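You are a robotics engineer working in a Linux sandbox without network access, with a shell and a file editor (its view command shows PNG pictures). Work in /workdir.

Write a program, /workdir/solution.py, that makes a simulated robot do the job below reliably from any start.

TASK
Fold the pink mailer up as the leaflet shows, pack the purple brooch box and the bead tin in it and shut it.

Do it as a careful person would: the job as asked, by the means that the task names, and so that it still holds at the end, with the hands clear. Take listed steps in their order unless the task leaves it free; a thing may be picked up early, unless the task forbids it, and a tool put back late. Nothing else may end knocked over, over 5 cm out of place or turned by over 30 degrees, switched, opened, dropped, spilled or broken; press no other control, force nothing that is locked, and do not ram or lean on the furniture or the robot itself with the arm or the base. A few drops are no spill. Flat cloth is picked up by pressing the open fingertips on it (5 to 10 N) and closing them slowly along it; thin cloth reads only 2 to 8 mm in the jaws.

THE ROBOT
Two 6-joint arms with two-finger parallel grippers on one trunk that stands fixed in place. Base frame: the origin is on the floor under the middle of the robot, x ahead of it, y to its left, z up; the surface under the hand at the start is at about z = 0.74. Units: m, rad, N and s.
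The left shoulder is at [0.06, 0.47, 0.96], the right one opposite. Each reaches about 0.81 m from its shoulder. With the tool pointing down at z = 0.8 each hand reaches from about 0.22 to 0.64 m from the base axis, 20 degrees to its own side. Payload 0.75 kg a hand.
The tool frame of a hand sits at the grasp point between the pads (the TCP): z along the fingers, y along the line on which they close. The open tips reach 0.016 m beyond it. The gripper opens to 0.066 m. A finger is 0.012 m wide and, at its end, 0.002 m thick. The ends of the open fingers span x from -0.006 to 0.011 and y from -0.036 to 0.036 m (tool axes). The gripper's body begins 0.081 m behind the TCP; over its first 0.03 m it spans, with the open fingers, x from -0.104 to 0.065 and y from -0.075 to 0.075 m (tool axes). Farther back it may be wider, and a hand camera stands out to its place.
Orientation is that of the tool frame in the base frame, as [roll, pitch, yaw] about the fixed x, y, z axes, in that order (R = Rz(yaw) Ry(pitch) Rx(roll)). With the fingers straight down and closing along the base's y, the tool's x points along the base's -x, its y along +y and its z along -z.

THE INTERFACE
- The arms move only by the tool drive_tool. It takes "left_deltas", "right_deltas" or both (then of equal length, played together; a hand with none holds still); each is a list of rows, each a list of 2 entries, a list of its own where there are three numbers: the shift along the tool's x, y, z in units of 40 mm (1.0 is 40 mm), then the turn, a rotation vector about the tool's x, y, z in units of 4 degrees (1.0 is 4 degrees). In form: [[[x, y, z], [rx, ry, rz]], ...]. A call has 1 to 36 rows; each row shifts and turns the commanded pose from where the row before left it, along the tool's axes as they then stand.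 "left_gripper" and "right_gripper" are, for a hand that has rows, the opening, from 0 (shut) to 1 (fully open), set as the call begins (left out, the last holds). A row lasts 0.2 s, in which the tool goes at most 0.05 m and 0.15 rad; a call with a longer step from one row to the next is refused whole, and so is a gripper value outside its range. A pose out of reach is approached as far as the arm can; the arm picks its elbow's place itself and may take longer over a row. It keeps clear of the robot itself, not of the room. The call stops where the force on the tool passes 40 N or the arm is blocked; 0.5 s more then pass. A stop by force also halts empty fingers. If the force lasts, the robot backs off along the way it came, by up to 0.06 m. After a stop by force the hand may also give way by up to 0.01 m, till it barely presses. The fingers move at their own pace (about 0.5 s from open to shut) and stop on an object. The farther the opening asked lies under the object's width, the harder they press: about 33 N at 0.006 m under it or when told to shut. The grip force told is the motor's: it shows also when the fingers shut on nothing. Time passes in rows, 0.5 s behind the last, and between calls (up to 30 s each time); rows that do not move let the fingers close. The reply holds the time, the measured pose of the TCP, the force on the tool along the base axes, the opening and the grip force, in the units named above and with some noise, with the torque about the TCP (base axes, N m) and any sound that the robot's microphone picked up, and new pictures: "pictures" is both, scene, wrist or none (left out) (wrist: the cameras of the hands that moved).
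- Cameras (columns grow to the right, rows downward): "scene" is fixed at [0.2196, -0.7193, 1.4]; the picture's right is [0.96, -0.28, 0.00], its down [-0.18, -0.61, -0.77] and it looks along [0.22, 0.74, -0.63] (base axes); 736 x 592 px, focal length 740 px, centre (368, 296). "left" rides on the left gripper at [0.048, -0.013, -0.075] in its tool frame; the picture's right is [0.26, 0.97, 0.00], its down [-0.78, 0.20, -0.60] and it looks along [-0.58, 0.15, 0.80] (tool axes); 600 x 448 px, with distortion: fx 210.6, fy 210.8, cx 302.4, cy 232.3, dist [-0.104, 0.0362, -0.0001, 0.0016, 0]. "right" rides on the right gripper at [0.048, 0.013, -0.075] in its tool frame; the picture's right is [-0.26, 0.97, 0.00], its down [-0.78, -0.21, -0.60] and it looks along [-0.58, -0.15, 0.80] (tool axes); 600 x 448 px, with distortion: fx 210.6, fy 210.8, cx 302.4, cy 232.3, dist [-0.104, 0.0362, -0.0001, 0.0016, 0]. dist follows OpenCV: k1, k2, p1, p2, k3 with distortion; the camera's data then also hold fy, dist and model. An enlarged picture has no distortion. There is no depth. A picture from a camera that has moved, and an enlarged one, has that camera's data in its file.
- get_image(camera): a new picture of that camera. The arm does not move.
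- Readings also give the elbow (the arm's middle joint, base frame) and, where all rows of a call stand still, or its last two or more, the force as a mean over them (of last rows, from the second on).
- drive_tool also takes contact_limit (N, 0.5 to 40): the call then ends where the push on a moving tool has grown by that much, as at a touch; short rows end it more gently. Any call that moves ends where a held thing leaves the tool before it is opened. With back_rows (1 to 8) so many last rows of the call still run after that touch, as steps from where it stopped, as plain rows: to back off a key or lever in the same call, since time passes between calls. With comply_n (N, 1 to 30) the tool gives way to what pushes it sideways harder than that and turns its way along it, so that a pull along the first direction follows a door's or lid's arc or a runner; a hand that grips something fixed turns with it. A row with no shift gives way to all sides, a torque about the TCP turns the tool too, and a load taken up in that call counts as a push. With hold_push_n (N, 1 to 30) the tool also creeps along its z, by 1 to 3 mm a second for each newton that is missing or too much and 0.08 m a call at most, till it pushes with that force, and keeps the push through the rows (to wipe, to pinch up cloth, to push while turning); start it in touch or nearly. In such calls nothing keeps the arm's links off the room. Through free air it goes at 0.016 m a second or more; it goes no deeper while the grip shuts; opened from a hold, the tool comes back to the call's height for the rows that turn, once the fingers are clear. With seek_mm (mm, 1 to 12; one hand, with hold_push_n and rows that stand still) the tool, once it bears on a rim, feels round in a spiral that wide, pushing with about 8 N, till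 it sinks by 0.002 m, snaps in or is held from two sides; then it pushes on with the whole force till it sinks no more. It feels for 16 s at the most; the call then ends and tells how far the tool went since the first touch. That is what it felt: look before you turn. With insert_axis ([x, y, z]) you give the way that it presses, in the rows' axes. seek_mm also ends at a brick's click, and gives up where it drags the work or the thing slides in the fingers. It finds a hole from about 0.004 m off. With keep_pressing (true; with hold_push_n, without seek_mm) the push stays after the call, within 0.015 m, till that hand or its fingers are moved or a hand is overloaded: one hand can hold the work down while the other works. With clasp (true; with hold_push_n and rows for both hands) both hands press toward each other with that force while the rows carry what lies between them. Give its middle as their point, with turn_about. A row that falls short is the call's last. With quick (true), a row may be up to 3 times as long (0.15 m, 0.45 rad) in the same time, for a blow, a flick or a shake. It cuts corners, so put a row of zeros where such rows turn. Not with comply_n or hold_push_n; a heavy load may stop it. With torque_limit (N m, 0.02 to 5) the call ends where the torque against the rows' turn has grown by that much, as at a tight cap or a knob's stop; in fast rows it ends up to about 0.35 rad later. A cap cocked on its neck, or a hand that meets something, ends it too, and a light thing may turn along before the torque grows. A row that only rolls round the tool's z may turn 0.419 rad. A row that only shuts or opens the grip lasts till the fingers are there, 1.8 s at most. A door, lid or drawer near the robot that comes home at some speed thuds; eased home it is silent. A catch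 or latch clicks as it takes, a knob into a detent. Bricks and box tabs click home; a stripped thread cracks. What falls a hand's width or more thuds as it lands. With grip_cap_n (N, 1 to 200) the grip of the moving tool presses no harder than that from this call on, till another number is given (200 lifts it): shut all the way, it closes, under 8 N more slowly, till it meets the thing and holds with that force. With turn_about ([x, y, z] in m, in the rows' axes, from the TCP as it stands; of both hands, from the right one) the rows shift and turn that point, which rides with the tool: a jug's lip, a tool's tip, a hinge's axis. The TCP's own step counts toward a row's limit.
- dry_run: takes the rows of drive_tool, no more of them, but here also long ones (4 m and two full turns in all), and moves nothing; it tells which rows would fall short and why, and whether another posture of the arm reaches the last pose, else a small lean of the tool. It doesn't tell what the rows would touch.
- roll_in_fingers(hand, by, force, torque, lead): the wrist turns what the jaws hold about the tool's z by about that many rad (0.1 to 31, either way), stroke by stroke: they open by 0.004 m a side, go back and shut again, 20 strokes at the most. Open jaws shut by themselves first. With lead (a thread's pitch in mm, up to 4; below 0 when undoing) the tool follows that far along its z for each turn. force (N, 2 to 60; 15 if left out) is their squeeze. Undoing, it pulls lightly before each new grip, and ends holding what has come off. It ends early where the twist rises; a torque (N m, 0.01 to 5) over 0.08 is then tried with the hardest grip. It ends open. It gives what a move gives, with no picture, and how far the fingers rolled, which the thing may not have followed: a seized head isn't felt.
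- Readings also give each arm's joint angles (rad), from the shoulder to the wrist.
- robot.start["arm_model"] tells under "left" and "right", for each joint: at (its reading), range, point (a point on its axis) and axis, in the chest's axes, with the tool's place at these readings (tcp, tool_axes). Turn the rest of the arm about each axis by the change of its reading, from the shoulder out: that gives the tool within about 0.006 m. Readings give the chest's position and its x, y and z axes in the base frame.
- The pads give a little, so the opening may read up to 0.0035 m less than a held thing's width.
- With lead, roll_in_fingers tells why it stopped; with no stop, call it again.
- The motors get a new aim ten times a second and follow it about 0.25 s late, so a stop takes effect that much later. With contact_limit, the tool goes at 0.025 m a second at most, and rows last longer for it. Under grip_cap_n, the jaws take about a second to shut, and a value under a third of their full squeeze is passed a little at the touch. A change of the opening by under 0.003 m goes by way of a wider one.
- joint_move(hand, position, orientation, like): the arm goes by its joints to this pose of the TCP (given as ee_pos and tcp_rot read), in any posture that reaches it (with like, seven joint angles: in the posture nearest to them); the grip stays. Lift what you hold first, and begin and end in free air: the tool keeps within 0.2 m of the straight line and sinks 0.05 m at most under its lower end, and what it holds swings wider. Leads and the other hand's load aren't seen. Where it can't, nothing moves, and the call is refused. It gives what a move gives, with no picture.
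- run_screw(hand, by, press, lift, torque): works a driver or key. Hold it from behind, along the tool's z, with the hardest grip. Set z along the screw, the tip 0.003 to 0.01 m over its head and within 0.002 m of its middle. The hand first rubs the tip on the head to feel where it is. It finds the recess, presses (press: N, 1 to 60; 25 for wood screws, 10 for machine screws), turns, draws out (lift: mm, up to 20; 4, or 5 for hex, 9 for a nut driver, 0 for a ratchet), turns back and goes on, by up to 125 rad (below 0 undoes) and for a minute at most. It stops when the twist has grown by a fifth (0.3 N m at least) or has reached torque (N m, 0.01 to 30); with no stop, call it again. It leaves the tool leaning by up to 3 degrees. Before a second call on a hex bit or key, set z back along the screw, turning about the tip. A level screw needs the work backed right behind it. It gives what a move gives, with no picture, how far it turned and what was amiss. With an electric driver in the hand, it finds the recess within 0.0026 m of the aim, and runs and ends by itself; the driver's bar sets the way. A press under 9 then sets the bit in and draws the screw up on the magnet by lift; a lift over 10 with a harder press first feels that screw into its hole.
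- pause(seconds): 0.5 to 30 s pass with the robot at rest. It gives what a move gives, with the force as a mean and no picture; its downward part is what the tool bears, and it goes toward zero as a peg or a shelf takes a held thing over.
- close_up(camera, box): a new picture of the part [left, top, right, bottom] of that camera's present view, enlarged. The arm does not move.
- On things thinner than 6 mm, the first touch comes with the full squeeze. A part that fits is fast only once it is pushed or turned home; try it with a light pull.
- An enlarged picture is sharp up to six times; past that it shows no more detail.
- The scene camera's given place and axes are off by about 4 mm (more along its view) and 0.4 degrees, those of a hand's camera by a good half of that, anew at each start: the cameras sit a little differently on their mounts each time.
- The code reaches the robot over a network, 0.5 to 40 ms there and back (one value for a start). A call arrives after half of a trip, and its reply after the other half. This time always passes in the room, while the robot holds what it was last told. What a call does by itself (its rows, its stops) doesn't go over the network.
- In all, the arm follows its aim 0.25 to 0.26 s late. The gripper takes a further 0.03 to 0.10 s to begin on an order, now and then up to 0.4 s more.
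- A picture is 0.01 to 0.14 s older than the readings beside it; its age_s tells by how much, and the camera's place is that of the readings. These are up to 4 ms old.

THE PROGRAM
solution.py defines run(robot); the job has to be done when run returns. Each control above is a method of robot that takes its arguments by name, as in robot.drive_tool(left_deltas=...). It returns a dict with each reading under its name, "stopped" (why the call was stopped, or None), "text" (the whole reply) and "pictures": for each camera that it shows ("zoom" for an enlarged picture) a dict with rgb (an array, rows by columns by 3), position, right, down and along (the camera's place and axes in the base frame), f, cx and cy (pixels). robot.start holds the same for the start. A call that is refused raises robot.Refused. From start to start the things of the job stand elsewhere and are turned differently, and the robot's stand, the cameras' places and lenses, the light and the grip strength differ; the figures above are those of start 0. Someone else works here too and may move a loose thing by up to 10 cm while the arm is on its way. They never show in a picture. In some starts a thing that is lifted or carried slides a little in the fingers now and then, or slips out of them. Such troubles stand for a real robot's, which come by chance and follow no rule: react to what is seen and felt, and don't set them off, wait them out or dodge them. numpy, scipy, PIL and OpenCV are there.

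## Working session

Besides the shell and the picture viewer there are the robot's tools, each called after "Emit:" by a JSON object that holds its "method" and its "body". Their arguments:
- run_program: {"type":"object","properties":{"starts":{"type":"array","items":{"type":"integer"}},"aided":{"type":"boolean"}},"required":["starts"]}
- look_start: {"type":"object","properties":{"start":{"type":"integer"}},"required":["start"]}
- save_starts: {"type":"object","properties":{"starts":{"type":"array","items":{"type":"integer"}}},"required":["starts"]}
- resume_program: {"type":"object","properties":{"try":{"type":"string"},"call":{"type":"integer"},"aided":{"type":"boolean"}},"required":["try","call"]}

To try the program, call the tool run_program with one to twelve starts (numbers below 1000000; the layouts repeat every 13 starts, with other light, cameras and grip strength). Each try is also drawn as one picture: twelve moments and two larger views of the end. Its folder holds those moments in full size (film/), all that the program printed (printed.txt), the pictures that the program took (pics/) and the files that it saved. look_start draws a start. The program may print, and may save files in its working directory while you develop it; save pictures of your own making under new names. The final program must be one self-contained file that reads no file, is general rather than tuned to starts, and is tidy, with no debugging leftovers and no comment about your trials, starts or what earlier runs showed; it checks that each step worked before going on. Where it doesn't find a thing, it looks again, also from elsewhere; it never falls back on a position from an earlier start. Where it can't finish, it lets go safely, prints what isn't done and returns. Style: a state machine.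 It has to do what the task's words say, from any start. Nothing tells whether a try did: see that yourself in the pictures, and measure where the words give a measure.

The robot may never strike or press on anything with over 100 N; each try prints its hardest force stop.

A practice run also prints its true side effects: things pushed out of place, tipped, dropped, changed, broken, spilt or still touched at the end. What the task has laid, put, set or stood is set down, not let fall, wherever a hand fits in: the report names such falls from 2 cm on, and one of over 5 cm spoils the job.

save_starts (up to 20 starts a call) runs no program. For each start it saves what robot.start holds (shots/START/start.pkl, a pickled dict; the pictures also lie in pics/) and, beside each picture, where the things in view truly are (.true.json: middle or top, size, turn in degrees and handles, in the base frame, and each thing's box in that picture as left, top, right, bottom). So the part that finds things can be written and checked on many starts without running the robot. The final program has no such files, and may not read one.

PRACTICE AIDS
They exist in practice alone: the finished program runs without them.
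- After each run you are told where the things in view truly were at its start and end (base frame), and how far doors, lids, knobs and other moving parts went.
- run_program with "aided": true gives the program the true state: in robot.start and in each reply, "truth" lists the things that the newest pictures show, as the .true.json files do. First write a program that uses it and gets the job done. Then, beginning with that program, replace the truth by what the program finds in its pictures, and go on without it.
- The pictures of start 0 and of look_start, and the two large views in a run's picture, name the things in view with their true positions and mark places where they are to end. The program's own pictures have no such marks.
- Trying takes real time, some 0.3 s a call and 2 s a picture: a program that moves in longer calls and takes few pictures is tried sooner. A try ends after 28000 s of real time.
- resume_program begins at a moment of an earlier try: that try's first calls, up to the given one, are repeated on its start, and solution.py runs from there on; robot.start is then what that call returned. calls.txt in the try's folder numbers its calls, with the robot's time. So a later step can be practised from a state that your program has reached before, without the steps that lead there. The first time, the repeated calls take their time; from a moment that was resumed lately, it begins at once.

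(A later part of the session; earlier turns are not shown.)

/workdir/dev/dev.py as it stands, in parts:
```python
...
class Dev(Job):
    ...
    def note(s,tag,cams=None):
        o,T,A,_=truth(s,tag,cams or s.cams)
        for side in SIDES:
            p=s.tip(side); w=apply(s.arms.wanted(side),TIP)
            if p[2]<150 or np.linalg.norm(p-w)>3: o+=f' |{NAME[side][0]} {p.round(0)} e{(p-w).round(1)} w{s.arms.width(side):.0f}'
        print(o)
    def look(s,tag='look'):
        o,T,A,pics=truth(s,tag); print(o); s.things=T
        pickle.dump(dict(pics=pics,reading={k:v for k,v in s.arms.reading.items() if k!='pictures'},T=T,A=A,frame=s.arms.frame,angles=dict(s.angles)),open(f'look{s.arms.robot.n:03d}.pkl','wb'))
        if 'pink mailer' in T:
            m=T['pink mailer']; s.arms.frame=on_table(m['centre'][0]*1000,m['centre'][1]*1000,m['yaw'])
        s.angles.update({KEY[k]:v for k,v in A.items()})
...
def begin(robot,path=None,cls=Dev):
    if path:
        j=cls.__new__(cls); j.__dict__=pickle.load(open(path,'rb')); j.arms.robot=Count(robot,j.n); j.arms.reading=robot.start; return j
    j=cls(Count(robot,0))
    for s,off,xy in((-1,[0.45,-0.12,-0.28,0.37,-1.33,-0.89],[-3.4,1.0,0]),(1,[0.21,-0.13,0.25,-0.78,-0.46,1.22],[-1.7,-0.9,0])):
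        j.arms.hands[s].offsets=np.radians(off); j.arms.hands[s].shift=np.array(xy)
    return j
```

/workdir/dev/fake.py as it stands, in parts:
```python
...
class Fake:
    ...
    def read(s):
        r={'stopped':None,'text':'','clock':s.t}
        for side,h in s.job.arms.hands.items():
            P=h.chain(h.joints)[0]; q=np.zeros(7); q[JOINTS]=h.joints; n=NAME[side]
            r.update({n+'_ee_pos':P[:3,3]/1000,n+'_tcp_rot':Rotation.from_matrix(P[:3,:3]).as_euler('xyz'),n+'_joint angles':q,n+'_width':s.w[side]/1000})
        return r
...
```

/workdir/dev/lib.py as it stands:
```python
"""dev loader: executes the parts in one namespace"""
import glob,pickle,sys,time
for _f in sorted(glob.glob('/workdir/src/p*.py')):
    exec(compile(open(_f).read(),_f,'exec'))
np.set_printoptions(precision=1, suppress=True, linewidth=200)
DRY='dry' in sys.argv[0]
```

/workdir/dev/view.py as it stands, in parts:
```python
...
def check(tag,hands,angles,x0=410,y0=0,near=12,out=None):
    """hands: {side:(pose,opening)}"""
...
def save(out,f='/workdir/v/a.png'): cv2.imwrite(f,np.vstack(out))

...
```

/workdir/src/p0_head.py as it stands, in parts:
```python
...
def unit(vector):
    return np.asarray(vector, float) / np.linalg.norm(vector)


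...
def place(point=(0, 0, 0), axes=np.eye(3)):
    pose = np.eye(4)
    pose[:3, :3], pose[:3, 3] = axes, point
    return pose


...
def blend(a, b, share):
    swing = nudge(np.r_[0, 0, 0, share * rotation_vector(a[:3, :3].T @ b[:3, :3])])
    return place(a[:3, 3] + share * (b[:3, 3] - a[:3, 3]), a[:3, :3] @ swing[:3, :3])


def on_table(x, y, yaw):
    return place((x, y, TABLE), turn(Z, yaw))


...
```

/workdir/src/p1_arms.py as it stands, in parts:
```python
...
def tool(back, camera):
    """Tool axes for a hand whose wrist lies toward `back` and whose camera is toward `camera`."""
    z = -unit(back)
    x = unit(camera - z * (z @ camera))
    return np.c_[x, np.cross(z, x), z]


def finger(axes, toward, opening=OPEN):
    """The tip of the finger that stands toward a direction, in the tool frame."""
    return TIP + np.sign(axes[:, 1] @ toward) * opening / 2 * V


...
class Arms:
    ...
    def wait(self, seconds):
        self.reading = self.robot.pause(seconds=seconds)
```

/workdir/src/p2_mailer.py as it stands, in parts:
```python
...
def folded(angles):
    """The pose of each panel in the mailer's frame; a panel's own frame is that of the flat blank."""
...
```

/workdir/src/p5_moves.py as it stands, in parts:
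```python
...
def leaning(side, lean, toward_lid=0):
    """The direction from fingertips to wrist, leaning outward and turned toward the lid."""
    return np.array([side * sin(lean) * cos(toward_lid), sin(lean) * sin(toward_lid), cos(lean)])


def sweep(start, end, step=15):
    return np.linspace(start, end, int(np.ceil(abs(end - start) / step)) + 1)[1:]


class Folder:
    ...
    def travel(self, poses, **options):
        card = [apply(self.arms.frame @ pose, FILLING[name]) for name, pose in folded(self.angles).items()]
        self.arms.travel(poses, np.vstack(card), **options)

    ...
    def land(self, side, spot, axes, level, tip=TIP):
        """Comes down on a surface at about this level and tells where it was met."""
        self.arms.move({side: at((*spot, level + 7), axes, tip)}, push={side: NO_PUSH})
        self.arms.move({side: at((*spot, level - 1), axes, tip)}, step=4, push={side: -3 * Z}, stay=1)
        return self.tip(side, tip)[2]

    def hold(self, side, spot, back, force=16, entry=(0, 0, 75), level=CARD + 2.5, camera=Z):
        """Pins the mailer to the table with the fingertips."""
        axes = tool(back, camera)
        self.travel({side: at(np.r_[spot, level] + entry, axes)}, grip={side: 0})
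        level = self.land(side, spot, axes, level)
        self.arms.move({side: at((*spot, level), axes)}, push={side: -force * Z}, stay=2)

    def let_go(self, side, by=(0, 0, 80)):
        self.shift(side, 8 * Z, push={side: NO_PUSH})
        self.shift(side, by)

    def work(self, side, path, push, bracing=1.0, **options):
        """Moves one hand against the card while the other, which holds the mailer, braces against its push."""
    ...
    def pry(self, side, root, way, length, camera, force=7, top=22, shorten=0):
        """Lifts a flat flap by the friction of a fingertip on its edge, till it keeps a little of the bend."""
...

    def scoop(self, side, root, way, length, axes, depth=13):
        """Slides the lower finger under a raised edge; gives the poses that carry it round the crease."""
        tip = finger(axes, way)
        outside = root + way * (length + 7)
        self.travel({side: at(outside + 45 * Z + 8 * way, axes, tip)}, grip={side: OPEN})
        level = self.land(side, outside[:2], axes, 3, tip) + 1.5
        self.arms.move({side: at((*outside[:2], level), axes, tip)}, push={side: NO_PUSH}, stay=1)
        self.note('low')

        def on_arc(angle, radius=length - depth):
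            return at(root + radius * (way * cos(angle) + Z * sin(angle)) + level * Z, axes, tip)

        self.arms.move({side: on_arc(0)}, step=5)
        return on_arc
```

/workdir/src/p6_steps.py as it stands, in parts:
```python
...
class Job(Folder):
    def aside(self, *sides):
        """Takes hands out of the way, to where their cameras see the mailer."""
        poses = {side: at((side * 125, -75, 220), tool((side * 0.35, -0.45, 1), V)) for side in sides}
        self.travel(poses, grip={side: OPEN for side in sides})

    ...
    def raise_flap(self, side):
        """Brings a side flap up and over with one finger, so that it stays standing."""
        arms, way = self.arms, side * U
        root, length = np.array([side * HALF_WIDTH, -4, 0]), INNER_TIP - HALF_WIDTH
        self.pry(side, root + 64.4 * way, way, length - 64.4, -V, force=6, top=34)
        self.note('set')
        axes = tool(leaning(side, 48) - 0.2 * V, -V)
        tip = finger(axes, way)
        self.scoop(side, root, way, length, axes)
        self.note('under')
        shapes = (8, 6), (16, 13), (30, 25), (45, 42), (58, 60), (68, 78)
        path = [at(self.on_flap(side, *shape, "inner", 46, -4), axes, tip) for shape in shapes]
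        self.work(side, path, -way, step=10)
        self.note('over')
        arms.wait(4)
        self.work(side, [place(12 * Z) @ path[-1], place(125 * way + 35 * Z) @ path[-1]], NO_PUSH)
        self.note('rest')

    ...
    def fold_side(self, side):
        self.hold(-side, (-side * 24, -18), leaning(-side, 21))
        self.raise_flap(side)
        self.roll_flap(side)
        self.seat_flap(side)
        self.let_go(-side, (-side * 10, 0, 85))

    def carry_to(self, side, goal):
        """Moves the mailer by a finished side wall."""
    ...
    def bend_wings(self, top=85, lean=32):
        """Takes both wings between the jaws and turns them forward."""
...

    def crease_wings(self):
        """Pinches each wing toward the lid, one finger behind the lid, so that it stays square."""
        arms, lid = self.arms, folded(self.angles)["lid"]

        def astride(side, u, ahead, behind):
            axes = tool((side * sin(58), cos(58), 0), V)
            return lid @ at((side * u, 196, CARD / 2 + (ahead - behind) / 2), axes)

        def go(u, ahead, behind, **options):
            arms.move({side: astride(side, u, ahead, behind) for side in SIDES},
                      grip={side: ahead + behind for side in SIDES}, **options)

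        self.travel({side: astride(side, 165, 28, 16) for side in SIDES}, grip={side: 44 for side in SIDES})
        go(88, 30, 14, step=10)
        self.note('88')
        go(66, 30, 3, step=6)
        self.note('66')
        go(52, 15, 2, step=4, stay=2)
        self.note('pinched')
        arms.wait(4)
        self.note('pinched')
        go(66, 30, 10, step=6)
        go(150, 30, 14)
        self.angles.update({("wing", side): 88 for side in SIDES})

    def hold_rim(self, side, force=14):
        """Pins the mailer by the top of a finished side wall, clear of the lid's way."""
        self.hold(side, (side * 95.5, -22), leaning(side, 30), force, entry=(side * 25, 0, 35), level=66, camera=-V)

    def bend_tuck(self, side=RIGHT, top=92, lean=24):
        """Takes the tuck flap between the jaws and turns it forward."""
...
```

```bash
cd /workdir; cat dev/dev.py dev/view.py dev/dry.py; cat solution.py
```

```text
from lib import *
import os
def short(n): return ''.join(w[0] for w in n.split()[2:])
KEY={'bw':'back','fw':'front','l':'lid','tf':'tuck'}
for s,c in((-1,'l'),(1,'r')):
    for k,n in(('lw','wing'),('be','back ear'),('fe','front ear'),('ow','outer'),('wt','top'),('iw','inner')): KEY[c+k]=(n,s)
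class Count:
    def __init__(s,robot,n): s.r=robot; s.n=n; s.start=robot.start; s.Refused=getattr(robot,'Refused',Exception)
    def __getattr__(s,k):
        def f(**kw):
            s.n+=1; r=getattr(s.r,k)(**kw)
            if 'clock' in r:
                with open('log.txt','a') as g: g.write(f"{s.n} {r['clock']:.0f}s "+' | '.join(f"{h[0]} p{(np.array(r[h+'_ee_pos'])*1000-(0,0,740)).round().astype(int)} F{np.array(r[h+'_contact_force']).round().astype(int)} q{np.degrees(np.array(r[h+'_joint angles'])[JOINTS]).round().astype(int)} w{r[h+'_width']*1000:.1f}" for h in('left','right')).replace('  ',' ').replace('  ',' ')+'\n')
            if r.get('stopped'): print(f'[{s.n}] STOPPED',r['stopped'][:90])
            for l in r['text'].split('\n'):
                if k in('drive_tool','pause') and not any(w in l for w in('stopped in','clock','_ee_pos','tcp_rot','force','torque:','width','joint','elbow','chest','truth','stops so far')) and l.strip(): print(f'   [{s.n}]>>',l[:160])
            return r
        return f
def truth(job,tag,cams=('scene','left','right')):
    rb=job.arms.robot; A={}; T={}; pics={}
    for c in cams:
        r=rb.get_image(camera=c); p=r['pictures'][c]; pics[c]=p
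        for t in r.get('truth',[]):
            T[t['name']]=t
            if 'now' in t: A[short(t['name'])]=t['now']
        im=p['rgb'][...,::-1].copy(); cv2.putText(im,f'{rb.n} {tag}',(5,22),0,0.7,(0,255,255),2); cv2.imwrite(f's{rb.n:03d}.jpg',im)
    r=job.arms.reading
    v=job.arms.frame[:3,1]; ax={short(k):np.array(t['axis']) for k,t in T.items() if 'axis' in t}
    def via(keys,sg):
        for k in keys:
            if k in ax:
                a=ax[k]*(-1 if k[0]=='r' else 1)*sg
                return np.degrees(np.arctan2(a[2],a@v*sg))
    for k,keys,sg in(('bw',('lbe','rbe'),1),('fw',('lfe','rfe'),-1)):
        if k not in A and via(keys,sg) is not None: A[k]=via(keys,sg)
    if 'l' not in A and 'bw' in A and via(('llw','rlw'),1) is not None: A['l']=wrap(via(('llw','rlw'),1)-A['bw'])
    m=T.get('pink mailer'); o=f'[{rb.n} {r["clock"]:.0f}s] {tag}:'
    if m: o+=f" M={m['centre'][0]*1000:.0f},{m['centre'][1]*1000:.0f},{m['yaw']:.0f}"+(f" tilt{m['tilt']}" if m.get('tilt') else '')
    o+=''.join(f' {k}={v:.0f}' for k,v in sorted(A.items()) if abs(v)>1.5)
    return o,T,A,pics
class Dev(Job):
    cams=('scene','left')
    def note(s,tag,cams=None):
        o,T,A,_=truth(s,tag,cams or s.cams)
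        for side in SIDES:
            p=s.tip(side); w=apply(s.arms.wanted(side),TIP)
            if p[2]<150 or np.linalg.norm(p-w)>3: o+=f' |{NAME[side][0]} {p.round(0)} e{(p-w).round(1)} w{s.arms.width(side):.0f}'
        print(o)
    def look(s,tag='look'):
        o,T,A,pics=truth(s,tag); print(o); s.things=T
        pickle.dump(dict(pics=pics,reading={k:v for k,v in s.arms.reading.items() if k!='pictures'},T=T,A=A,frame=s.arms.frame,angles=dict(s.angles)),open(f'look{s.arms.robot.n:03d}.pkl','wb'))
        if 'pink mailer' in T:
            m=T['pink mailer']; s.arms.frame=on_table(m['centre'][0]*1000,m['centre'][1]*1000,m['yaw'])
        s.angles.update({KEY[k]:v for k,v in A.items()})
    def save(s,name):
        a=s.arms; keep=a.robot,a.reading; s.n=a.robot.n; a.robot=a.reading=None
        pickle.dump(s.__dict__,open(name+'.pkl','wb')); a.robot,a.reading=keep; print('SAVED',name,'call',s.n)
Hand.bend=np.zeros(6)
def begin(robot,path=None,cls=Dev):
    if path:
        j=cls.__new__(cls); j.__dict__=pickle.load(open(path,'rb')); j.arms.robot=Count(robot,j.n); j.arms.reading=robot.start; return j
    j=cls(Count(robot,0))
    for s,off,xy in((-1,[0.45,-0.12,-0.28,0.37,-1.33,-0.89],[-3.4,1.0,0]),(1,[0.21,-0.13,0.25,-0.78,-0.46,1.22],[-1.7,-0.9,0])):
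        j.arms.hands[s].offsets=np.radians(off); j.arms.hands[s].shift=np.array(xy)
    return j
from lib import *
from scipy.spatial import cKDTree
def boxpts(lo,hi,s=6):
    g=np.stack(np.meshgrid(*[np.linspace(a,b,max(2,int((b-a)/s)+1)) for a,b in zip(lo,hi)]),-1).reshape(-1,3)
    return g[np.any((g==lo)|(g==hi),1)]
def handpts(w):
    F=[]
    for d in np.arange(0,76,2.5):
        for s in(1,-1):
            xs=np.linspace(max(-4-d*.36,-28),min(8+d*.36,30),7)
            for y in (w/2+d*.087,w/2+2+d*.384): F+=[(x,s*y,16-d) for x in xs]
    G=[boxpts((-15,s*(w/2+22)-12,-81),(15,s*(w/2+22)+12,-60)) for s in(1,-1)]
    return dict(finger=np.array(F),root=np.vstack(G),rail=boxpts((-20,-72,-105),(20,72,-81)),cam=boxpts((25,-25,-112),(65,25,-78)),
      brk=np.vstack([boxpts((-115,-24,-148),(-65,24,-98)),boxpts((-65,-12,-125),(-20,12,-105))]),body=boxpts((-25,-25,-215),(25,25,-105)))
def panelpts(angles,s=3):
    P=folded(angles); out={}
    for n,(_,_,_,o) in PANELS.items():
        o=np.array(o,'f4'); lo,hi=o.min(0),o.max(0)
        if n not in _c:
            g=np.stack(np.meshgrid(np.arange(lo[0],hi[0],s),np.arange(lo[1],hi[1],s)),-1).reshape(-1,2)
            g=[p for p in g if cv2.pointPolygonTest(o,(float(p[0]),float(p[1])),False)>=0]
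            for a,b in zip(o,np.roll(o,1,0)): g+=list(np.linspace(a,b,int(np.linalg.norm(a-b)/s)+2))
            _c[n]=np.c_[np.array(g),np.full(len(g),1.4)]
        out[n]=apply(P[n],_c[n])
    return out
_c={}
START=pickle.load(open('/workdir/shots/11/start.pkl','rb'))
HS={s:Hand(s,START) for s in SIDES}
def nm(n): return n if isinstance(n,str) else f'{"LR"[n[1]>0]}{n[0]}'
def check(tag,hands,angles,x0=410,y0=0,near=12,out=None):
    """hands: {side:(pose,opening)}"""
    M=on_table(x0,y0,-90); PP=panelpts(angles); T={n:cKDTree(p) for n,p in PP.items()}; W={}; msg=[]
    for s,(pose,w) in hands.items():
        H={k:apply(pose,p) for k,p in handpts(w).items()}; h=HS[s]
        try:
            q=h.invert(M@pose,USUAL_JOINTS); ql=np.degrees(q).round(0).astype(int)
            bad=np.any(q<h.limits[:,0]+.05)|np.any(q>h.limits[:,1]-.05)
            ax,o,pts=np.eye(3),np.zeros(3),[]
            for p,a,an in zip(h.points,h.axes,np.degrees(q-h.zero)):
                pts.append(ax@p+o); sw=turn(a,an); o,ax=o+ax@(p-sw@p),ax@sw
            pts=apply(inverse(M),pts); wr=apply(pose,(0,0,-200))
            line=np.linspace(pts[2],wr,30); H['arm']=np.vstack([line+25*d for d in np.r_[np.eye(3),-np.eye(3)]])
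            msg.append(f'{NAME[s]} q={ql.tolist()}{" LIMIT" if bad else ""} reach={np.linalg.norm(wr-pts[1]):.0f}')
        except Trouble: msg.append(f'{NAME[s]} UNREACHABLE')
        W[s]=H; c=[]
        for k,p in H.items():
            for n,t in T.items():
                d=t.query(p,distance_upper_bound=near+2)[0].min()-1.4
                if d<near: c.append(f'{k}/{nm(n)}={d:.0f}')
            if p[:,2].min()<near and k!='finger': c.append(f'{k}/table={p[:,2].min():.0f}')
            w_=apply(M,p); d=np.hypot(np.maximum(w_[:,0]-178,0),np.maximum(w_[:,2]-833,0)).min()
            if d<near+5: c.append(f'{k}/platform={d:.0f}')
        msg.append(' '.join(c)+f' maxx={max(apply(M,p)[:,0].max() for p in H.values()):.0f}')
    if len(W)==2:
        best=min((cKDTree(p).query(q)[0].min(),a,b) for a,p in W[-1].items() for b,q in W[1].items()); msg.append(f'hands {best[0]:.0f} {best[1]}/{best[2]}')
    print(tag,'|',' | '.join(msg))
    if out is not None:
        ims=[]
        for R,c in((np.array([[1,0,0],[0,-1,0],[0,0,1]]),(300,250)),(np.array([[1,0,0],[0,0,-1],[0,-1,0]]),(300,350)),(np.array([[0,1,0],[0,0,-1],[1,0,0]]),(300,350))):
            im=np.full((400,600,3),255,'u1'); A=[(p,(200-20*(i%4),150-25*(i%3),250)) for i,p in enumerate(PP.values())]
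            A+=[(p,(200,60,0) if s<0 else (0,130,0)) for s,H in W.items() for p in H.values()]
            A.append((boxpts((-300,178-x0-60,85),(300,178-x0,93),10),(0,0,0)))
            P=np.vstack([p for p,_ in A])@R.T; C=np.vstack([np.tile(c_,(len(p),1)) for p,c_ in A])
            for i in np.argsort(P[:,2]): cv2.circle(im,(int(P[i,0]+c[0]),int(P[i,1]+c[1])),1,tuple(int(x) for x in C[i]),-1)
            cv2.putText(im,tag,(5,15),0,0.5,(0,0,0)); ims.append(im)
        out.append(np.hstack(ims))
def save(out,f='/workdir/v/a.png'): cv2.imwrite(f,np.vstack(out))

def clearance(side,poses,angles,skip=(),x0=420,w=0,hp=None):
    """smallest gap of a hand to the panels along poses, and the joint margins"""
    PP=panelpts(angles); T={n:cKDTree(p) for n,p in PP.items() if n not in skip}; M=on_table(x0,0,-90); h=HS[side]; H=hp or handpts(w)
    best=(30,''); q=None; pitch=180; lim=180; jump=0
    for P in poses:
        try: qn=h.posture(M@P) if q is None else h.solve(M@P,q)
        except Trouble: return (-99,'reach'),0,0,0
        if q is not None: jump=max(jump,np.degrees(abs(qn-q)).max())
        q=qn; pitch=min(pitch,abs(np.degrees(q[4]))); lim=min(lim,np.degrees(min((q-h.limits[:,0]).min(),(h.limits[:,1]-q).min())))
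        for k,p in H.items():
            p=apply(P,p)
            if k!='finger': best=min(best,(p[:,2].min(),k+'/table'))
            w_=apply(M,p); best=min(best,(np.hypot(np.maximum(w_[:,0]-178,0),np.maximum(w_[:,2]-833,0)).min(),k+'/platform'))
            for n,t in T.items(): best=min(best,(t.query(p,distance_upper_bound=32)[0].min()-1.4,k+'/'+nm(n)))
    return (round(best[0]),best[1]),round(pitch),round(lim),round(jump)
import sys,json,runpy
sys.path.insert(0,'/workdir/dev')
import dev,fake
from fake import *
class D(Dry):
    def save(s,n): print('--',n,f'{s.arms.robot.t:.0f}s')
def begin(robot,path=None,cls=None):
    j=dry(304); j.__class__=D; f=j.arms.robot
    j.things={t['name']:t for t in json.load(open('/workdir/shots/11/pics/000_scene.true.json'))['things']}
    if path:
        o=pickle.load(open(path,'rb')); j.angles=o['angles']; j.arms.frame=o['arms'].frame
        for k in o:
            if k not in('arms','angles'): setattr(j,k,o[k])
        for s in SIDES: j.arms.hands[s].__dict__.update(o['arms'].hands[s].__dict__)
        j.arms.reading=f.read()
    global J; J=j
    return j
dev.begin=begin
try: runpy.run_path(sys.argv[1] if len(sys.argv)>1 else '/workdir/solution.py')['run'](None)
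finally:
    if J.arms.robot.out: save(J.arms.robot.out)
print('total',round(J.arms.robot.t),'s',J.arms.robot.n,'calls')
import sys
sys.path.insert(0,'/workdir/dev')
from dev import *
def run(robot):
    j=begin(robot,'/workdir/runs/044_start11/a.pkl'); j.cams=('scene',)
    j.fold_side(RIGHT); j.aside(*SIDES); j.look(); j.save('a')
    if j.angles['top',RIGHT]<70: return
    j.carry_to(RIGHT,on_table(380,0,-90)); j.aside(*SIDES); j.look(); j.save('b')
    j.bend_wings(); j.crease_wings(); j.aside(*SIDES); j.look(); j.save('c')
    j.bend_tuck(); j.aside(*SIDES); j.look(); j.save('d')
```

```bash
cd /workdir; cat dev/a3.py dev/blank.py dev/lib.py dev/fake.py; ls runs | tail -8; ls runs/045_start11 | head -30
```

```text
import sys,pickle,cv2
sys.path.insert(0,'/workdir/dev')
from blank import *
st,log=pickle.load(open('/workdir/runs/004_start11/log.pkl','rb'))
ch={h:Chain(st['arm_model'][h]) for h in('left','right')}
out=pickle.load(open('/workdir/dev/cal11.pkl','rb'))
M0=T_([0.304,0.0,0.74],Rz(-87.7))
def grav(c,q):
    T,J,P=c.fk(q,True); A=J[3:].T
    coms=[(0.79,(P[1]+P[2])/2,1),(0.7,(P[2]+P[4])/2,2),(0.1,P[4],4),(0.65,T[:3,3]-0.12*T[:3,2]-0.02*T[:3,0],5)]
    tau=np.zeros(6)
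    for m,x,last in coms:
        for i in range(last+1): tau[i]+=A[i]@np.cross(x-P[i],[0,0,-9.81*m])
    return tau
for h in ch:
    O=[o for o in out if o[0]==h]; c=ch[h]
    G=[grav(c,o[1]) for o in O]
    for mode in ('off','off+cam','off+cam+grav','off+cam+grav+dir','off+cam+grav+sgn','off+cam+grav+len','off+cam+grav+scale'):
        def model(x,k):
            o=O[k]; q=o[1]+x[:6]
            if 'grav' in mode: q=q+x[12:18]*G[k]
            if 'dir' in mode: q=q+x[21:27]*(o[1]-o[7])*100*0.01
            if 'sgn' in mode: q=q+x[21:27]*np.tanh(G[k]/0.1)
            if 'scale' in mode: q=q+x[21:27]*(o[1]-np.array([.7,.6,1.5,.5,1,0]))
            T=c.fk(q)
            if 'len' in mode: T=T_(x[21:24])@T
            return T_([x[18],x[19],0])@T
        def res(x,full=False):
            r=[]
            for k,o in enumerate(O):
                T=model(x,k)
                Tc=T@(T_(x[6:9],Ro.from_rotvec(x[9:12]).as_matrix()) if 'cam' in mode else np.eye(4))@o[4]
                Tm=o[3]@o[4]
                d=np.linalg.inv(Tc)@Tm; tcp=np.linalg.inv(o[4])[:,3]
                r.append(np.r_[((Tm@tcp)-(Tc@tcp))[:3]*1000,np.degrees(Ro.from_matrix(Tm[:3,:3]@Tc[:3,:3].T).as_rotvec())*3])
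            if full: return np.array(r)
            return np.r_[np.ravel(r),x[:6]/0.1,x[6:9]/0.004,x[9:12]/0.007,x[12:18]/0.1,x[18:21]/0.001,x[21:27]/(1 if 'dir' in mode else 0.1)]
        o=least_squares(res,np.zeros(27),x_scale=0.01); x=o.x; r=res(x,True)
        print(h,mode,'rms',r.std(0).round(2)); print('   off',np.degrees(x[:6]).round(2),'cam',(x[6:9]*1000).round(1),np.degrees(x[9:12]).round(2),'grav',np.degrees(x[12:18]).round(2),'xy',(x[18:20]*1000).round(1),'extra',x[21:27].round(4))
import cv2
from kin import *
from scipy.optimize import least_squares
from scipy.ndimage import map_coordinates, gaussian_filter1d
TH=0.0028
half=[(0,296.3),(61,296.3),(69,295),(76,290),(81,283),(83,274.5),(82.6,241.8),(87.3,241.8),(87.3,234.6),(139.2,217),(139.3,175.5),(130.5,161.2),(122,147.8),(113.4,138),(104.6,130.8),(96,126.3),None,
(94.8,119.8),(128,117.7),(152.6,104.3),(152.6,68.6),None,(159.4,58.7),(166,58.3),(225.3,55.4),(225.3,45),None,(225.3,20),(225.3,-20),None,(225.3,-45),(225.3,-55.4),(166,-58.3),(159.4,-58.7),None,
(152.6,-68.6),(152.6,-103.8),(128,-117.3),(94.8,-119.4),None,(94.8,-121.8),(11,-121.8),None]
def outline(step=4):
    P=[];N=[]
    for a,b in zip(half,half[1:]):
        if a is None or b is None: continue
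        a=np.array(a,float);b=np.array(b,float);L=np.linalg.norm(b-a)
        if L<6: continue
        n=max(1,int((L-2)/step)); d=(b-a)/L
        for t in (np.arange(n)+.5)/n:
            for s in (1,-1):
                p=a+d*(1+t*(L-2)); P.append([s*p[0],p[1],TH*1000]); N.append([s*-d[1],d[0],0])
    return np.array(P)/1000,np.array(N,float)
OP,ON=outline()
def camT(p): return T_(p['position'],np.c_[p['right'],p['down'],p['along']])
def proj(p,Tc,X):
    d=(X-Tc[:3,3])@Tc[:3,:3]; z=np.maximum(d[...,2],1e-3); x=d[...,0]/z; y=d[...,1]/z
    if 'dist' in p:
        k1,k2,p1,p2,k3=p['dist']; r2=np.minimum(x*x+y*y,6); g=1+r2*(k1+r2*(k2+r2*k3))
        x,y=x*g+2*p1*x*y+p2*(r2+2*x*x),y*g+p1*(r2+2*y*y)+2*p2*x*y
    return np.stack([p['cx']+p['f']*x,p['cy']+p.get('fy',p['f'])*y],-1)
def pinkness(rgb):
    f=cv2.GaussianBlur(rgb.astype('f4'),(0,0),0.6)
    return (0.55*f[...,0]+0.7*f[...,2]-1.25*f[...,1])/(f.mean(-1)+25)
def delta(T,x):
    return T_(T[:3,3]+x[:3],Ro.from_rotvec(x[3:]).as_matrix()@T[:3,:3])
def edges(p,Tc,rng,F):
    uv=proj(p,Tc,OP); uv2=proj(p,Tc,OP+0.001*ON); tg=proj(p,Tc,OP+0.001*np.cross(ON,[0,0,1]))-uv
    n=np.c_[tg[:,1],-tg[:,0]]; n/=np.linalg.norm(n,axis=1)[:,None]+1e-9; n*=np.sign(((uv2-uv)*n).sum(1))[:,None]
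    s=np.arange(-rng-3,rng+3.01,0.5); S=uv[:,None]+s[None,:,None]*n[:,None]
    H,W=F.shape
    prof=map_coordinates(F,[S[...,1]-.5,S[...,0]-.5],order=1,mode='nearest')
    lum=map_coordinates(p['rgb'].mean(-1),[S[...,1]-.5,S[...,0]-.5],order=1,mode='nearest')
    g=-gaussian_filter1d(prof,1.5,axis=1,order=1)
    g[:,:6]=0; g[:,-6:]=0
    k=g.argmax(1); i=np.arange(len(k)); k=np.clip(k,6,len(s)-7)
    off=s[k]+0.5*0.5*(g[i,k-1]-g[i,k+1])/np.minimum(g[i,k-1]-2*g[i,k]+g[i,k+1],-1e-9)
    E=uv+off[:,None]*n
    ok=(prof[i,k-6]>0.12)&(prof[i,k+6]<0.06)&(lum[i,k+6]>0.4*lum[i,k-6])&(E.min(1)>4)&(E[:,0]<W-4)&(E[:,1]<H-4)&(((OP-Tc[:3,3])@Tc[:3,2])>0.02)&(np.abs(off)<rng)
    return OP[ok],E[ok],n[ok]
def fit(p,Tc,ranges=(25,18,12,8,5,3,3)):
    F=pinkness(p['rgb'])
    for rng in ranges:
        X,E,n=edges(p,Tc,rng,F)
        if len(X)<10: return Tc,0,9,None
        f=lambda x: np.r_[((proj(p,delta(Tc,x),X)-E)*n).sum(1),x[:3]*rng*20,x[3:]*rng*2]
        o=least_squares(f,np.zeros(6),loss='cauchy',f_scale=max(0.4,rng/6),x_scale=[.01]*3+[.03]*3); Tc=delta(Tc,o.x)
    r=o.fun[:-6]
    return Tc,int((np.abs(r)<1).sum()),np.median(np.abs(r)),(X,E,n)
"""dev loader: executes the parts in one namespace"""
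import glob,pickle,sys,time
for _f in sorted(glob.glob('/workdir/src/p*.py')):
    exec(compile(open(_f).read(),_f,'exec'))
np.set_printoptions(precision=1, suppress=True, linewidth=200)
DRY='dry' in sys.argv[0]
from view import *
import view
class Fake:
    """follows the wanted joints exactly and reports what the hands come near"""
    def __init__(s): s.start=START; s.n=0; s.t=0; s.w={-1:66,1:66}; s.rows={-1:[],1:[]}; s.pts={}; s.out=[]
    def read(s):
        r={'stopped':None,'text':'','clock':s.t}
        for side,h in s.job.arms.hands.items():
            P=h.chain(h.joints)[0]; q=np.zeros(7); q[JOINTS]=h.joints; n=NAME[side]
            r.update({n+'_ee_pos':P[:3,3]/1000,n+'_tcp_rot':Rotation.from_matrix(P[:3,:3]).as_euler('xyz'),n+'_joint angles':q,n+'_width':s.w[side]/1000})
        return r
    def pause(s,seconds): s.t+=seconds; s.n+=1; return s.read()
    def drive_tool(s,**kw):
        s.n+=1; job=s.job; M=job.arms.frame; T={n:cKDTree(p) for n,p in panelpts(job.angles).items()}; near={}; n=0; Q={}
        def rec(k,d,lim=7):
            if d<lim: near[k]=min(d,near.get(k,99))
        for side in SIDES:
            rows=kw.get(NAME[side]+'_deltas',[]); n=max(n,len(rows))
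            if NAME[side]+'_gripper' in kw: s.w[side]=66*kw[NAME[side]+'_gripper']
            for a,b in rows:
                if np.linalg.norm(a)*40>50 or np.linalg.norm(b)*4>8.59: print('ROW TOO LONG',s.n,side,rows.index([a,b]),len(rows),np.array(a)*40,np.array(b)*4)
            Q[side]=s.rows[side]; s.rows[side]=[]
        HP={side:handpts(s.w[side]) for side in SIDES}
        for i in range(max(map(len,Q.values()))):
            W={}
            for side in SIDES:
                h=job.arms.hands[side]; q=Q[side][i] if Q[side] else h.joints; P=inverse(M)@h.pose(q); c='LR'[side>0]
                W[side]={k:apply(P,p) for k,p in HP[side].items()}
                if not Q[side]: continue
                rec(c+' pitch',np.degrees(abs(q[4])),18); rec(c+' limit',np.degrees(min((q-h.limits[:,0]).min(),(h.limits[:,1]-q).min())),6); rec(c+' elbow',np.degrees(q[2]),42)
                for k,p in W[side].items():
                    for nn,t in T.items():
                        if k=='finger' and abs(job.angles.get(nn,0))<3 and t.data[:,2].max()<4: continue
                        rec(f'{c}{k}/{nm(nn)}',t.query(p,distance_upper_bound=12)[0].min()-1.4)
                    if k!='finger': rec(f'{c}{k}/table',p[:,2].min())
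                    w_=apply(M,p); rec(f'{c}{k}/platform',np.hypot(np.maximum(w_[:,0]-178,0),np.maximum(w_[:,2]-833,0)).min(),12)
                    rec(f'{c}{k}/leaflet',(600+(w_[:,2]-740)*0.6-w_[:,0]).min(),10)
            rec('hands',cKDTree(np.vstack(list(W[-1].values()))).query(np.vstack(list(W[1].values())),distance_upper_bound=30)[0].min(),20)
        s.t+=0.2*n+0.5
        if near:
            f=sys._getframe(); L=[]
            while f:
                if 'p6_' in f.f_code.co_filename or 'p5_' in f.f_code.co_filename: L.append(f'{f.f_code.co_name}:{f.f_lineno}')
                f=f.f_back
            print(f'{s.t:.0f}s','>'.join(L[::-1][:2]),' '.join(f'{k}={v:.0f}' for k,v in near.items()))
        return s.read()
class Dry(Job):
    def note(s,tag,cams=None): pass
    def look(s,tag=''): pass
    def land(s,side,spot,axes,level,tip=TIP): super().land(side,spot,axes,level,tip); return level
    def draw(s,tag,**angles):
        a=s.arms; check(tag,{k:(a.wanted(k),a.robot.w[k]) for k in SIDES},{**s.angles,**angles.get('a',{})},a.frame[0,3],a.frame[1,3],out=a.robot.out)
def dry(x0,angles={}):
    f=Fake(); j=Dry(f); f.job=j; j.arms.frame=on_table(x0,0,-90); j.angles.update(angles)
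    for side,h in j.arms.hands.items():
        def row(q,F,h=h,side=side): f.rows[side].append(q); return Hand.aim_at(h,q,F)
        h.aim_at=row
    return j
038_start11
039_start11
040_start11
041_start11
042_start11
043_start11
044_start11
045_start11
a.pkl
b.pkl
c.pkl
calls.txt
film
film.png
log.txt
look385.pkl
look395.pkl
look422.pkl
pics
printed.txt
s331.jpg
s337.jpg
s339.jpg
s344.jpg
s346.jpg
s348.jpg
s351.jpg
s354.jpg
s362.jpg
s364.jpg
s366.jpg
s369.jpg
s377.jpg
s383.jpg
s384.jpg
s385.jpg
s393.jpg
s394.jpg
```

```bash
cd /workdir; cat > dev/c8.py <<'E'
from view import *
A={'back':84,'front':84,'lid':0}
for s in SIDES: A.update({('outer',s):90,('top',s):80,('inner',s):100,('back ear',s):90,('front ear',s):90})
lid=folded(A)['lid']
def astride(side,u,ahead,behind):
    axes=tool((side*sin(58),cos(58),0),V)
    return lid@at((side*u,196,CARD/2+(ahead-behind)/2),axes)
out=[]
for side,other in((1,47),(-1,95)):
  for spot,back,cam in(((-side*20,-20),leaning(-side,21),Z),((-side*30,-22),unit((-side*0.15,-0.35,1)),-V),((-side*20,-22),unit((0,-0.3,1)),-V),((-side*35,-20),unit((-side*0.3,-0.3,1)),-V)):
    for u,a,b,w in((120,30,14,47),(88,30,14,90),(52,15,2,155)):
        B={**A,('wing',side):w,('wing',-side):other}
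        check(f'{side} {spot} w{w}',{side:(astride(side,u,a,b),a+b),-side:(at((*spot,3),tool(back,cam)),0)},B,380,0,near=14,out=out if (w==155 and spot[0]==-side*30) else None)
save(out)
E
cd dev && python3 c8.py | cut -c1-260
```

```text
1 (-20, -20) w47 | right q=[23, 31, 100, 75, 56, 66] reach=433 | finger/Rwing=-0 maxx=528 | left q=[51, 43, 87, 23, 35, 124] reach=477 | finger/floor=-1 root/front=14 maxx=432 | hands 122 cam/finger
1 (-20, -20) w90 | right q=[26, 33, 96, 76, 54, 69] reach=447 | finger/lid=13 finger/Rwing=-1 maxx=528 | left q=[51, 43, 87, 23, 35, 124] reach=477 | finger/floor=-1 root/front=14 maxx=432 | hands 94 cam/finger
1 (-20, -20) w155 | right q=[30, 36, 91, 76, 52, 73] reach=465 | finger/lid=1 finger/tuck=5 finger/Rwing=-1 maxx=529 | left q=[51, 43, 87, 23, 35, 124] reach=477 | finger/floor=-1 root/front=14 maxx=432 | hands 74 cam/finger
1 (-30, -22) w47 | right q=[23, 31, 100, 75, 56, 66] reach=433 | finger/Rwing=-0 maxx=528 | left q=[61, 42, 90, -23, 34, 80] reach=470 | finger/floor=-1 finger/front=-1 root/front=8 maxx=431 | hands 123 rail/finger
1 (-30, -22) w90 | right q=[26, 33, 96, 76, 54, 69] reach=447 | finger/lid=13 finger/Rwing=-1 maxx=528 | left q=[61, 42, 90, -23, 34, 80] reach=470 | finger/floor=-1 finger/front=-1 root/front=8 maxx=431 | hands 102 rail/finger
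1 (-30, -22) w155 | right q=[30, 36, 91, 76, 52, 73] reach=465 | finger/lid=1 finger/tuck=5 finger/Rwing=-1 maxx=529 | left q=[61, 42, 90, -23, 34, 80] reach=470 | finger/floor=-1 finger/front=-1 root/front=8 maxx=431 | hands 78 brk/finger
1 (-20, -22) w47 | right q=[23, 31, 100, 75, 56, 66] reach=433 | finger/Rwing=-0 maxx=528 | left q=[62, 47, 77, -19, 49, 74] reach=509 | finger/floor=-1 finger/front=-0 maxx=437 | hands 104 rail/finger
1 (-20, -22) w90 | right q=[26, 33, 96, 76, 54, 69] reach=447 | finger/lid=13 finger/Rwing=-1 maxx=528 | left q=[62, 47, 77, -19, 49, 74] reach=509 | finger/floor=-1 finger/front=-0 maxx=437 | hands 81 brk/finger
1 (-20, -22) w155 | right q=[30, 36, 91, 76, 52, 73] reach=465 | finger/lid=1 finger/tuck=5 finger/Rwing=-1 maxx=529 | left q=[62, 47, 77, -19, 49, 74] reach=509 | finger/floor=-1 finger/front=-0 maxx=437 | hands 45 brk/finger
1 (-35, -20) w47 | right q=[23, 31, 100, 75, 56, 66] reach=433 | finger/Rwing=-0 maxx=528 | left q=[57, 39, 96, -12, 23, 70] reach=447 | finger/floor=-1 finger/front=-1 finger/Lfront ear=9 finger/Louter=11 finger/Ltop=5 finger/Linner=5 root/front=12 root/Lfron
1 (-35, -20) w90 | right q=[26, 33, 96, 76, 54, 69] reach=447 | finger/lid=13 finger/Rwing=-1 maxx=528 | left q=[57, 39, 96, -12, 23, 70] reach=447 | finger/floor=-1 finger/front=-1 finger/Lfront ear=9 finger/Louter=11 finger/Ltop=5 finger/Linner=5 root/front=
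1 (-35, -20) w155 | right q=[30, 36, 91, 76, 52, 73] reach=465 | finger/lid=1 finger/tuck=5 finger/Rwing=-1 maxx=529 | left q=[57, 39, 96, -12, 23, 70] reach=447 | finger/floor=-1 finger/front=-1 finger/Lfront ear=9 finger/Louter=11 finger/Ltop=5 finger/Linner
-1 (20, -20) w47 | left q=[23, 31, 100, 75, 56, 66] reach=433 | finger/Lwing=0 maxx=528 | right q=[51, 43, 87, 23, 35, 124] reach=477 | finger/floor=-0 root/front=14 rail/Rwing=-1 maxx=432 | hands 122 finger/cam
-1 (20, -20) w90 | left q=[26, 33, 96, 76, 54, 69] reach=447 | finger/lid=13 finger/Lwing=-1 maxx=528 | right q=[51, 43, 87, 23, 35, 124] reach=477 | finger/floor=-0 root/front=14 rail/Rwing=-1 maxx=432 | hands 94 finger/cam
-1 (20, -20) w155 | left q=[30, 36, 91, 76, 52, 73] reach=465 | finger/lid=1 finger/tuck=5 finger/Lwing=-1 maxx=529 | right q=[51, 43, 87, 23, 35, 124] reach=477 | finger/floor=-0 root/front=14 rail/Rwing=-1 maxx=432 | hands 74 finger/cam
-1 (30, -22) w47 | left q=[23, 31, 100, 75, 56, 66] reach=433 | finger/Lwing=0 maxx=528 | right q=[61, 42, 90, -23, 34, 79] reach=470 | finger/floor=-1 finger/front=-0 root/front=8 brk/Rwing=3 maxx=431 | hands 123 finger/rail
-1 (30, -22) w90 | left q=[26, 33, 96, 76, 54, 69] reach=447 | finger/lid=13 finger/Lwing=-1 maxx=528 | right q=[61, 42, 90, -23, 34, 79] reach=470 | finger/floor=-1 finger/front=-0 root/front=8 brk/Rwing=3 maxx=431 | hands 102 finger/rail
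-1 (30, -22) w155 | left q=[30, 36, 91, 76, 52, 73] reach=465 | finger/lid=1 finger/tuck=5 finger/Lwing=-1 maxx=529 | right q=[61, 42, 90, -23, 34, 79] reach=470 | finger/floor=-1 finger/front=-0 root/front=8 brk/Rwing=3 maxx=431 | hands 78 finger/brk
-1 (20, -22) w47 | left q=[23, 31, 100, 75, 56, 66] reach=433 | finger/Lwing=0 maxx=528 | right q=[62, 47, 77, -19, 49, 74] reach=509 | finger/floor=-1 finger/front=-1 maxx=437 | hands 104 finger/rail
-1 (20, -22) w90 | left q=[26, 33, 96, 76, 54, 69] reach=447 | finger/lid=13 finger/Lwing=-1 maxx=528 | right q=[62, 47, 77, -19, 49, 74] reach=509 | finger/floor=-1 finger/front=-1 maxx=437 | hands 81 finger/brk
-1 (20, -22) w155 | left q=[30, 36, 91, 76, 52, 73] reach=465 | finger/lid=1 finger/tuck=5 finger/Lwing=-1 maxx=529 | right q=[62, 47, 77, -19, 49, 74] reach=509 | finger/floor=-1 finger/front=-1 maxx=437 | hands 45 finger/brk
-1 (35, -20) w47 | left q=[23, 31, 100, 75, 56, 66] reach=433 | finger/Lwing=0 maxx=528 | right q=[57, 39, 96, -12, 23, 70] reach=447 | finger/floor=-1 finger/front=-0 finger/Rfront ear=9 finger/Router=11 finger/Rtop=5 finger/Rinner=5 root/front=12 root/Rfront
-1 (35, -20) w90 | left q=[26, 33, 96, 76, 54, 69] reach=447 | finger/lid=13 finger/Lwing=-1 maxx=528 | right q=[57, 39, 96, -12, 23, 70] reach=447 | finger/floor=-1 finger/front=-0 finger/Rfront ear=9 finger/Router=11 finger/Rtop=5 finger/Rinner=5 root/front=
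-1 (35, -20) w155 | left q=[30, 36, 91, 76, 52, 73] reach=465 | finger/lid=1 finger/tuck=5 finger/Lwing=-1 maxx=529 | right q=[57, 39, 96, -12, 23, 70] reach=447 | finger/floor=-1 finger/front=-0 finger/Rfront ear=9 finger/Router=11 finger/Rtop=5 finger/Rinner
```

```bash
cd /workdir; python3 - <<'E'
import re
p='src/p5_moves.py'; s=open(p).read()
s=s.replace('''    def scoop(self''','''    def get_under(self, side, root, way, length, axes, camera, force=6, top=34):
        """Lifts a flat flap by the friction of a fingertip on its edge, then leans that finger in under it."""
        upright = tool(way * sin(6) + Z * cos(6), camera)
        tip = finger(upright, way)
        outside = root + way * (length + 3.5)
        self.travel({side: at(outside + 80 * Z, upright, tip)}, grip={side: OPEN})
        level = self.land(side, outside[:2], upright, 1.5, tip) - 0.6

        def along(angle):
            return way * cos(angle) + Z * sin(angle)

        def on_arc(angle, radius=length, share=0):
            return at(root + radius * along(angle) + level * Z, blend(place(axes=upright), place(axes=axes), share)[:3, :3], tip)

        self.work(side, on_arc(0, length - 1), -(force + 2) * way - 6 * Z, bracing=0.3, stay=3)
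        self.note('touch')
        self.work(side, [on_arc(angle) for angle in sweep(0, 20, 6)], -force * along(10), bracing=0.7, step=9)
        self.note('pried')
        self.work(side, [on_arc(20 + (top - 20) * share, share=share) for share in sweep(0, 1, 0.25)], -0.8 * force * along(15),
                  bracing=0.7, swing=5)
        self.note('leaned')
        self.work(side, on_arc(top, length - 14, 1), -way, step=6)
        self.note('under')
        return lambda angle, radius: on_arc(angle, radius, 1)

    def scoop(self''')
open(p,'w').write(s)
p='src/p6_steps.py'; s=open(p).read()
s=s.replace('''        self.pry(side, root + 64.4 * way, way, length - 64.4, -V, force=6, top=34)
        self.note('set')
        axes = tool(leaning(side, 48) - 0.2 * V, -V)
        tip = finger(axes, way)
        self.scoop(side, root, way, length, axes)
        self.note('under')
        shapes = (8, 6), (16, 13), (30, 25), (45, 42), (58, 60), (68, 78)
''','''        axes = tool(leaning(side, 48) - 0.2 * V, -V)
        tip = finger(axes, way)
        self.get_under(side, root + 64.4 * way, way, length - 64.4, axes, -V)
        shapes = (16, 22), (30, 28), (45, 42), (58, 60), (68, 78)
''')
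a=s.index('    def crease_wings'); b=s.index('    def hold_rim')
s=s[:a]+'''    def crease_wing(self, side):
        """Pinches a wing toward the lid, one finger behind the lid, so that it stays square."""
        lid, axes = folded(self.angles)["lid"], tool((side * sin(58), cos(58), 0), V)

        def astride(u, ahead, behind):
            return lid @ at((side * u, 196, CARD / 2 + (ahead - behind) / 2), axes)

        def go(u, ahead, behind, push, **options):
            self.work(side, astride(u, ahead, behind), -side * push * U, grip={side: ahead + behind}, **options)

        self.hold(-side, (-side * 22, -12), unit((-side * 0.08, -0.22, 1)), camera=-V, entry=(0, -20, 85))
        self.travel({side: astride(165, 28, 16)}, grip={side: 44})
        go(112, 28, 16, 0, step=12)
        go(88, 34, 10, 2.5, step=6)
        self.note('88')
        go(68, 31, 3, 3, step=6)
        self.note('68')
        go(55, 18, 2, 1.5, step=4, stay=2)
        self.note('pinched')
        self.arms.wait(3)
        go(68, 32, 10, 0, step=6)
        go(150, 32, 14, 0)
        self.angles["wing", side] = 88
        self.let_go(-side, (0, -20, 80))

'''+s[b:]
open(p,'w').write(s)
E
cat > solution.py <<'E'
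import sys
sys.path.insert(0,'/workdir/dev')
from dev import *
def run(robot):
    j=begin(robot,'/workdir/runs/044_start11/a.pkl'); j.cams=('scene',)
    j.fold_side(RIGHT); j.aside(*SIDES); j.look(); j.save('a')
    if not DRY and j.things['pink mailer'] and j.angles['outer',RIGHT]<70: return
    j.carry_to(RIGHT,on_table(380,0,-90)); j.aside(*SIDES); j.look(); j.save('b')
    j.bend_wings(); j.aside(*SIDES); j.look(); j.save('c')
    for s in SIDES: j.crease_wing(s); j.aside(*SIDES); j.look()
    j.save('d')
    j.bend_tuck(); j.aside(*SIDES); j.look(); j.save('e')
E
python3 dev/dry.py | cut -c1-220
```

```text
43s fold_side:195>roll_flap:165 Rfinger/Rfront ear=2
44s fold_side:195>roll_flap:171 Rfinger/Rfront ear=-1
44s fold_side:195>roll_flap:171 Rfinger/Rfront ear=-1
45s fold_side:195>roll_flap:171 Rfinger/Rfront ear=-1
46s fold_side:195>roll_flap:171 Rfinger/Rfront ear=-1
47s fold_side:195>roll_flap:171 Rfinger/Rfront ear=-1
47s fold_side:195>roll_flap:171 Rfinger/Rfront ear=-1
48s fold_side:195>roll_flap:171 Rfinger/Rfront ear=-0
49s fold_side:195>roll_flap:171 Rfinger/Rfront ear=-0
49s fold_side:195>roll_flap:171 Rfinger/Rfront ear=-0
51s fold_side:195>roll_flap:173 Rfinger/Rfront ear=-1
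53s fold_side:195>roll_flap:174 Rfinger/Rfront ear=-1 hands=16
54s fold_side:195>roll_flap:176 Rfinger/Rfront ear=6
55s fold_side:195>roll_flap:177 Rfinger/Rfront ear=7
57s fold_side:196>seat_flap:186 Rfinger/Rtop=7 Rfinger/Rinner=7
58s fold_side:196>seat_flap:186 Rfinger/Router=3 Rfinger/Rtop=-1 Rfinger/Rinner=-1
60s fold_side:196>seat_flap:188 Rfinger/Router=3 Rfinger/Rtop=-1 Rfinger/Rinner=-1
61s fold_side:196>seat_flap:188 Rfinger/Router=3 Rfinger/Rtop=-1 Rfinger/Rinner=-1
-- a 73s
81s carry_to:205 Rfinger/Rfront ear=-1 Rfinger/Router=-1 Rfinger/Rtop=-1 Rfinger/Rinner=-1
82s carry_to:206 Rfinger/Rfront ear=-1 Rfinger/Router=-1 Rfinger/Rtop=-1 Rfinger/Rinner=-1 Rfinger/front=-1
-- b 90s
96s bend_wings:226 Lfinger/Lwing=-1 Rfinger/Rwing=-1
101s bend_wings:228 Lfinger/Lwing=-1 Rfinger/Rwing=-1
-- c 113s
120s crease_wing:247>hold:49 Rbrk/lid=-1
121s crease_wing:247>hold:49 Rbrk/lid=-1
122s crease_wing:247>hold:50 Rbrk/lid=-1
134s crease_wing:249>go:245 Rbrk/lid=-1 Lfinger/Lwing=-1
135s crease_wing:250>go:245 Lfinger/Lwing=-1 Rbrk/lid=-1
137s crease_wing:252>go:245 Lfinger/lid=2 Lfinger/Lwing=-1 Rbrk/lid=-1
138s crease_wing:254>go:245 Lfinger/lid=-1 Lfinger/Lwing=-1 Rbrk/lid=-1 Lfinger/tuck=4 Lroot/Lwing=6
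142s crease_wing:257>go:245 Lfinger/Lwing=-1 Rbrk/lid=-1
144s crease_wing:258>go:245 Lfinger/Lwing=-1 Rbrk/lid=-1
145s crease_wing:260>let_go:53 Rbrk/lid=-1
146s crease_wing:260>let_go:54 Rbrk/lid=4
163s crease_wing:247>hold:49 Lbrk/lid=-1
164s crease_wing:247>hold:49 Lbrk/lid=-1
165s crease_wing:247>hold:50 Lbrk/lid=-1
176s crease_wing:249>go:245 Lbrk/lid=-1 Rfinger/Rwing=-1
178s crease_wing:250>go:245 Lbrk/lid=-1 Rfinger/Rwing=-1
179s crease_wing:252>go:245 Lbrk/lid=-1 Rfinger/lid=2 Rfinger/Rwing=-1
181s crease_wing:254>go:245 Lbrk/lid=-1 Rfinger/lid=-1 Rfinger/Rwing=-1 Rfinger/tuck=4 Rroot/Rwing=6
185s crease_wing:257>go:245 Lbrk/lid=-1 Rfinger/Rwing=-1
187s crease_wing:258>go:245 Lbrk/lid=-1 Rfinger/Rwing=-1
187s crease_wing:260>let_go:53 Lbrk/lid=-1
189s crease_wing:260>let_go:54 Lbrk/lid=4
-- d 198s
206s bend_tuck:274>hold_rim:264 Lfinger/Louter=1 Lfinger/Ltop=0 Lfinger/Linner=2 Lfinger/Lfront ear=5
207s bend_tuck:274>hold_rim:264 Lfinger/Lfront ear=6 Lfinger/Louter=2 Lfinger/Ltop=1 Lfinger/Linner=3
212s bend_tuck:276 R elbow=42
214s bend_tuck:277 R elbow=42 Rfinger/tuck=-1
218s bend_tuck:279 Rfinger/tuck=-1
-- e 233s
total 233 s 105 calls
```

```bash
cd /workdir; sed -i 's/unit((-side \* 0.08, -0.22, 1)), camera=-V, entry=(0, -20, 85))/unit((-side * 0.08, -0.2, 1)), camera=V, entry=(0, -17, 85))/' src/p6_steps.py; python3 dev/dry.py | cut -c1-220 | sed -n '/-- c/,/-- d/p'
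```

```text
-- c 113s
130s crease_wing:249>go:245 Lfinger/Lwing=-1
131s crease_wing:250>go:245 Lfinger/Lwing=-1
132s crease_wing:252>go:245 Lfinger/lid=2 Lfinger/Lwing=-1
134s crease_wing:254>go:245 Lfinger/lid=-1 Lfinger/Lwing=-1 Lfinger/tuck=4 Lroot/Lwing=6
138s crease_wing:257>go:245 Lfinger/Lwing=-1
140s crease_wing:258>go:245 Lfinger/Lwing=-1
168s crease_wing:249>go:245 Rfinger/Rwing=-1
170s crease_wing:250>go:245 Rfinger/Rwing=-1
171s crease_wing:252>go:245 Rfinger/lid=2 Rfinger/Rwing=-1
173s crease_wing:254>go:245 Rfinger/lid=-1 Rfinger/Rwing=-1 Rfinger/tuck=4 Rroot/Rwing=6
177s crease_wing:257>go:245 Rfinger/Rwing=-1
178s crease_wing:258>go:245 Rfinger/Rwing=-1
-- d 190s
```

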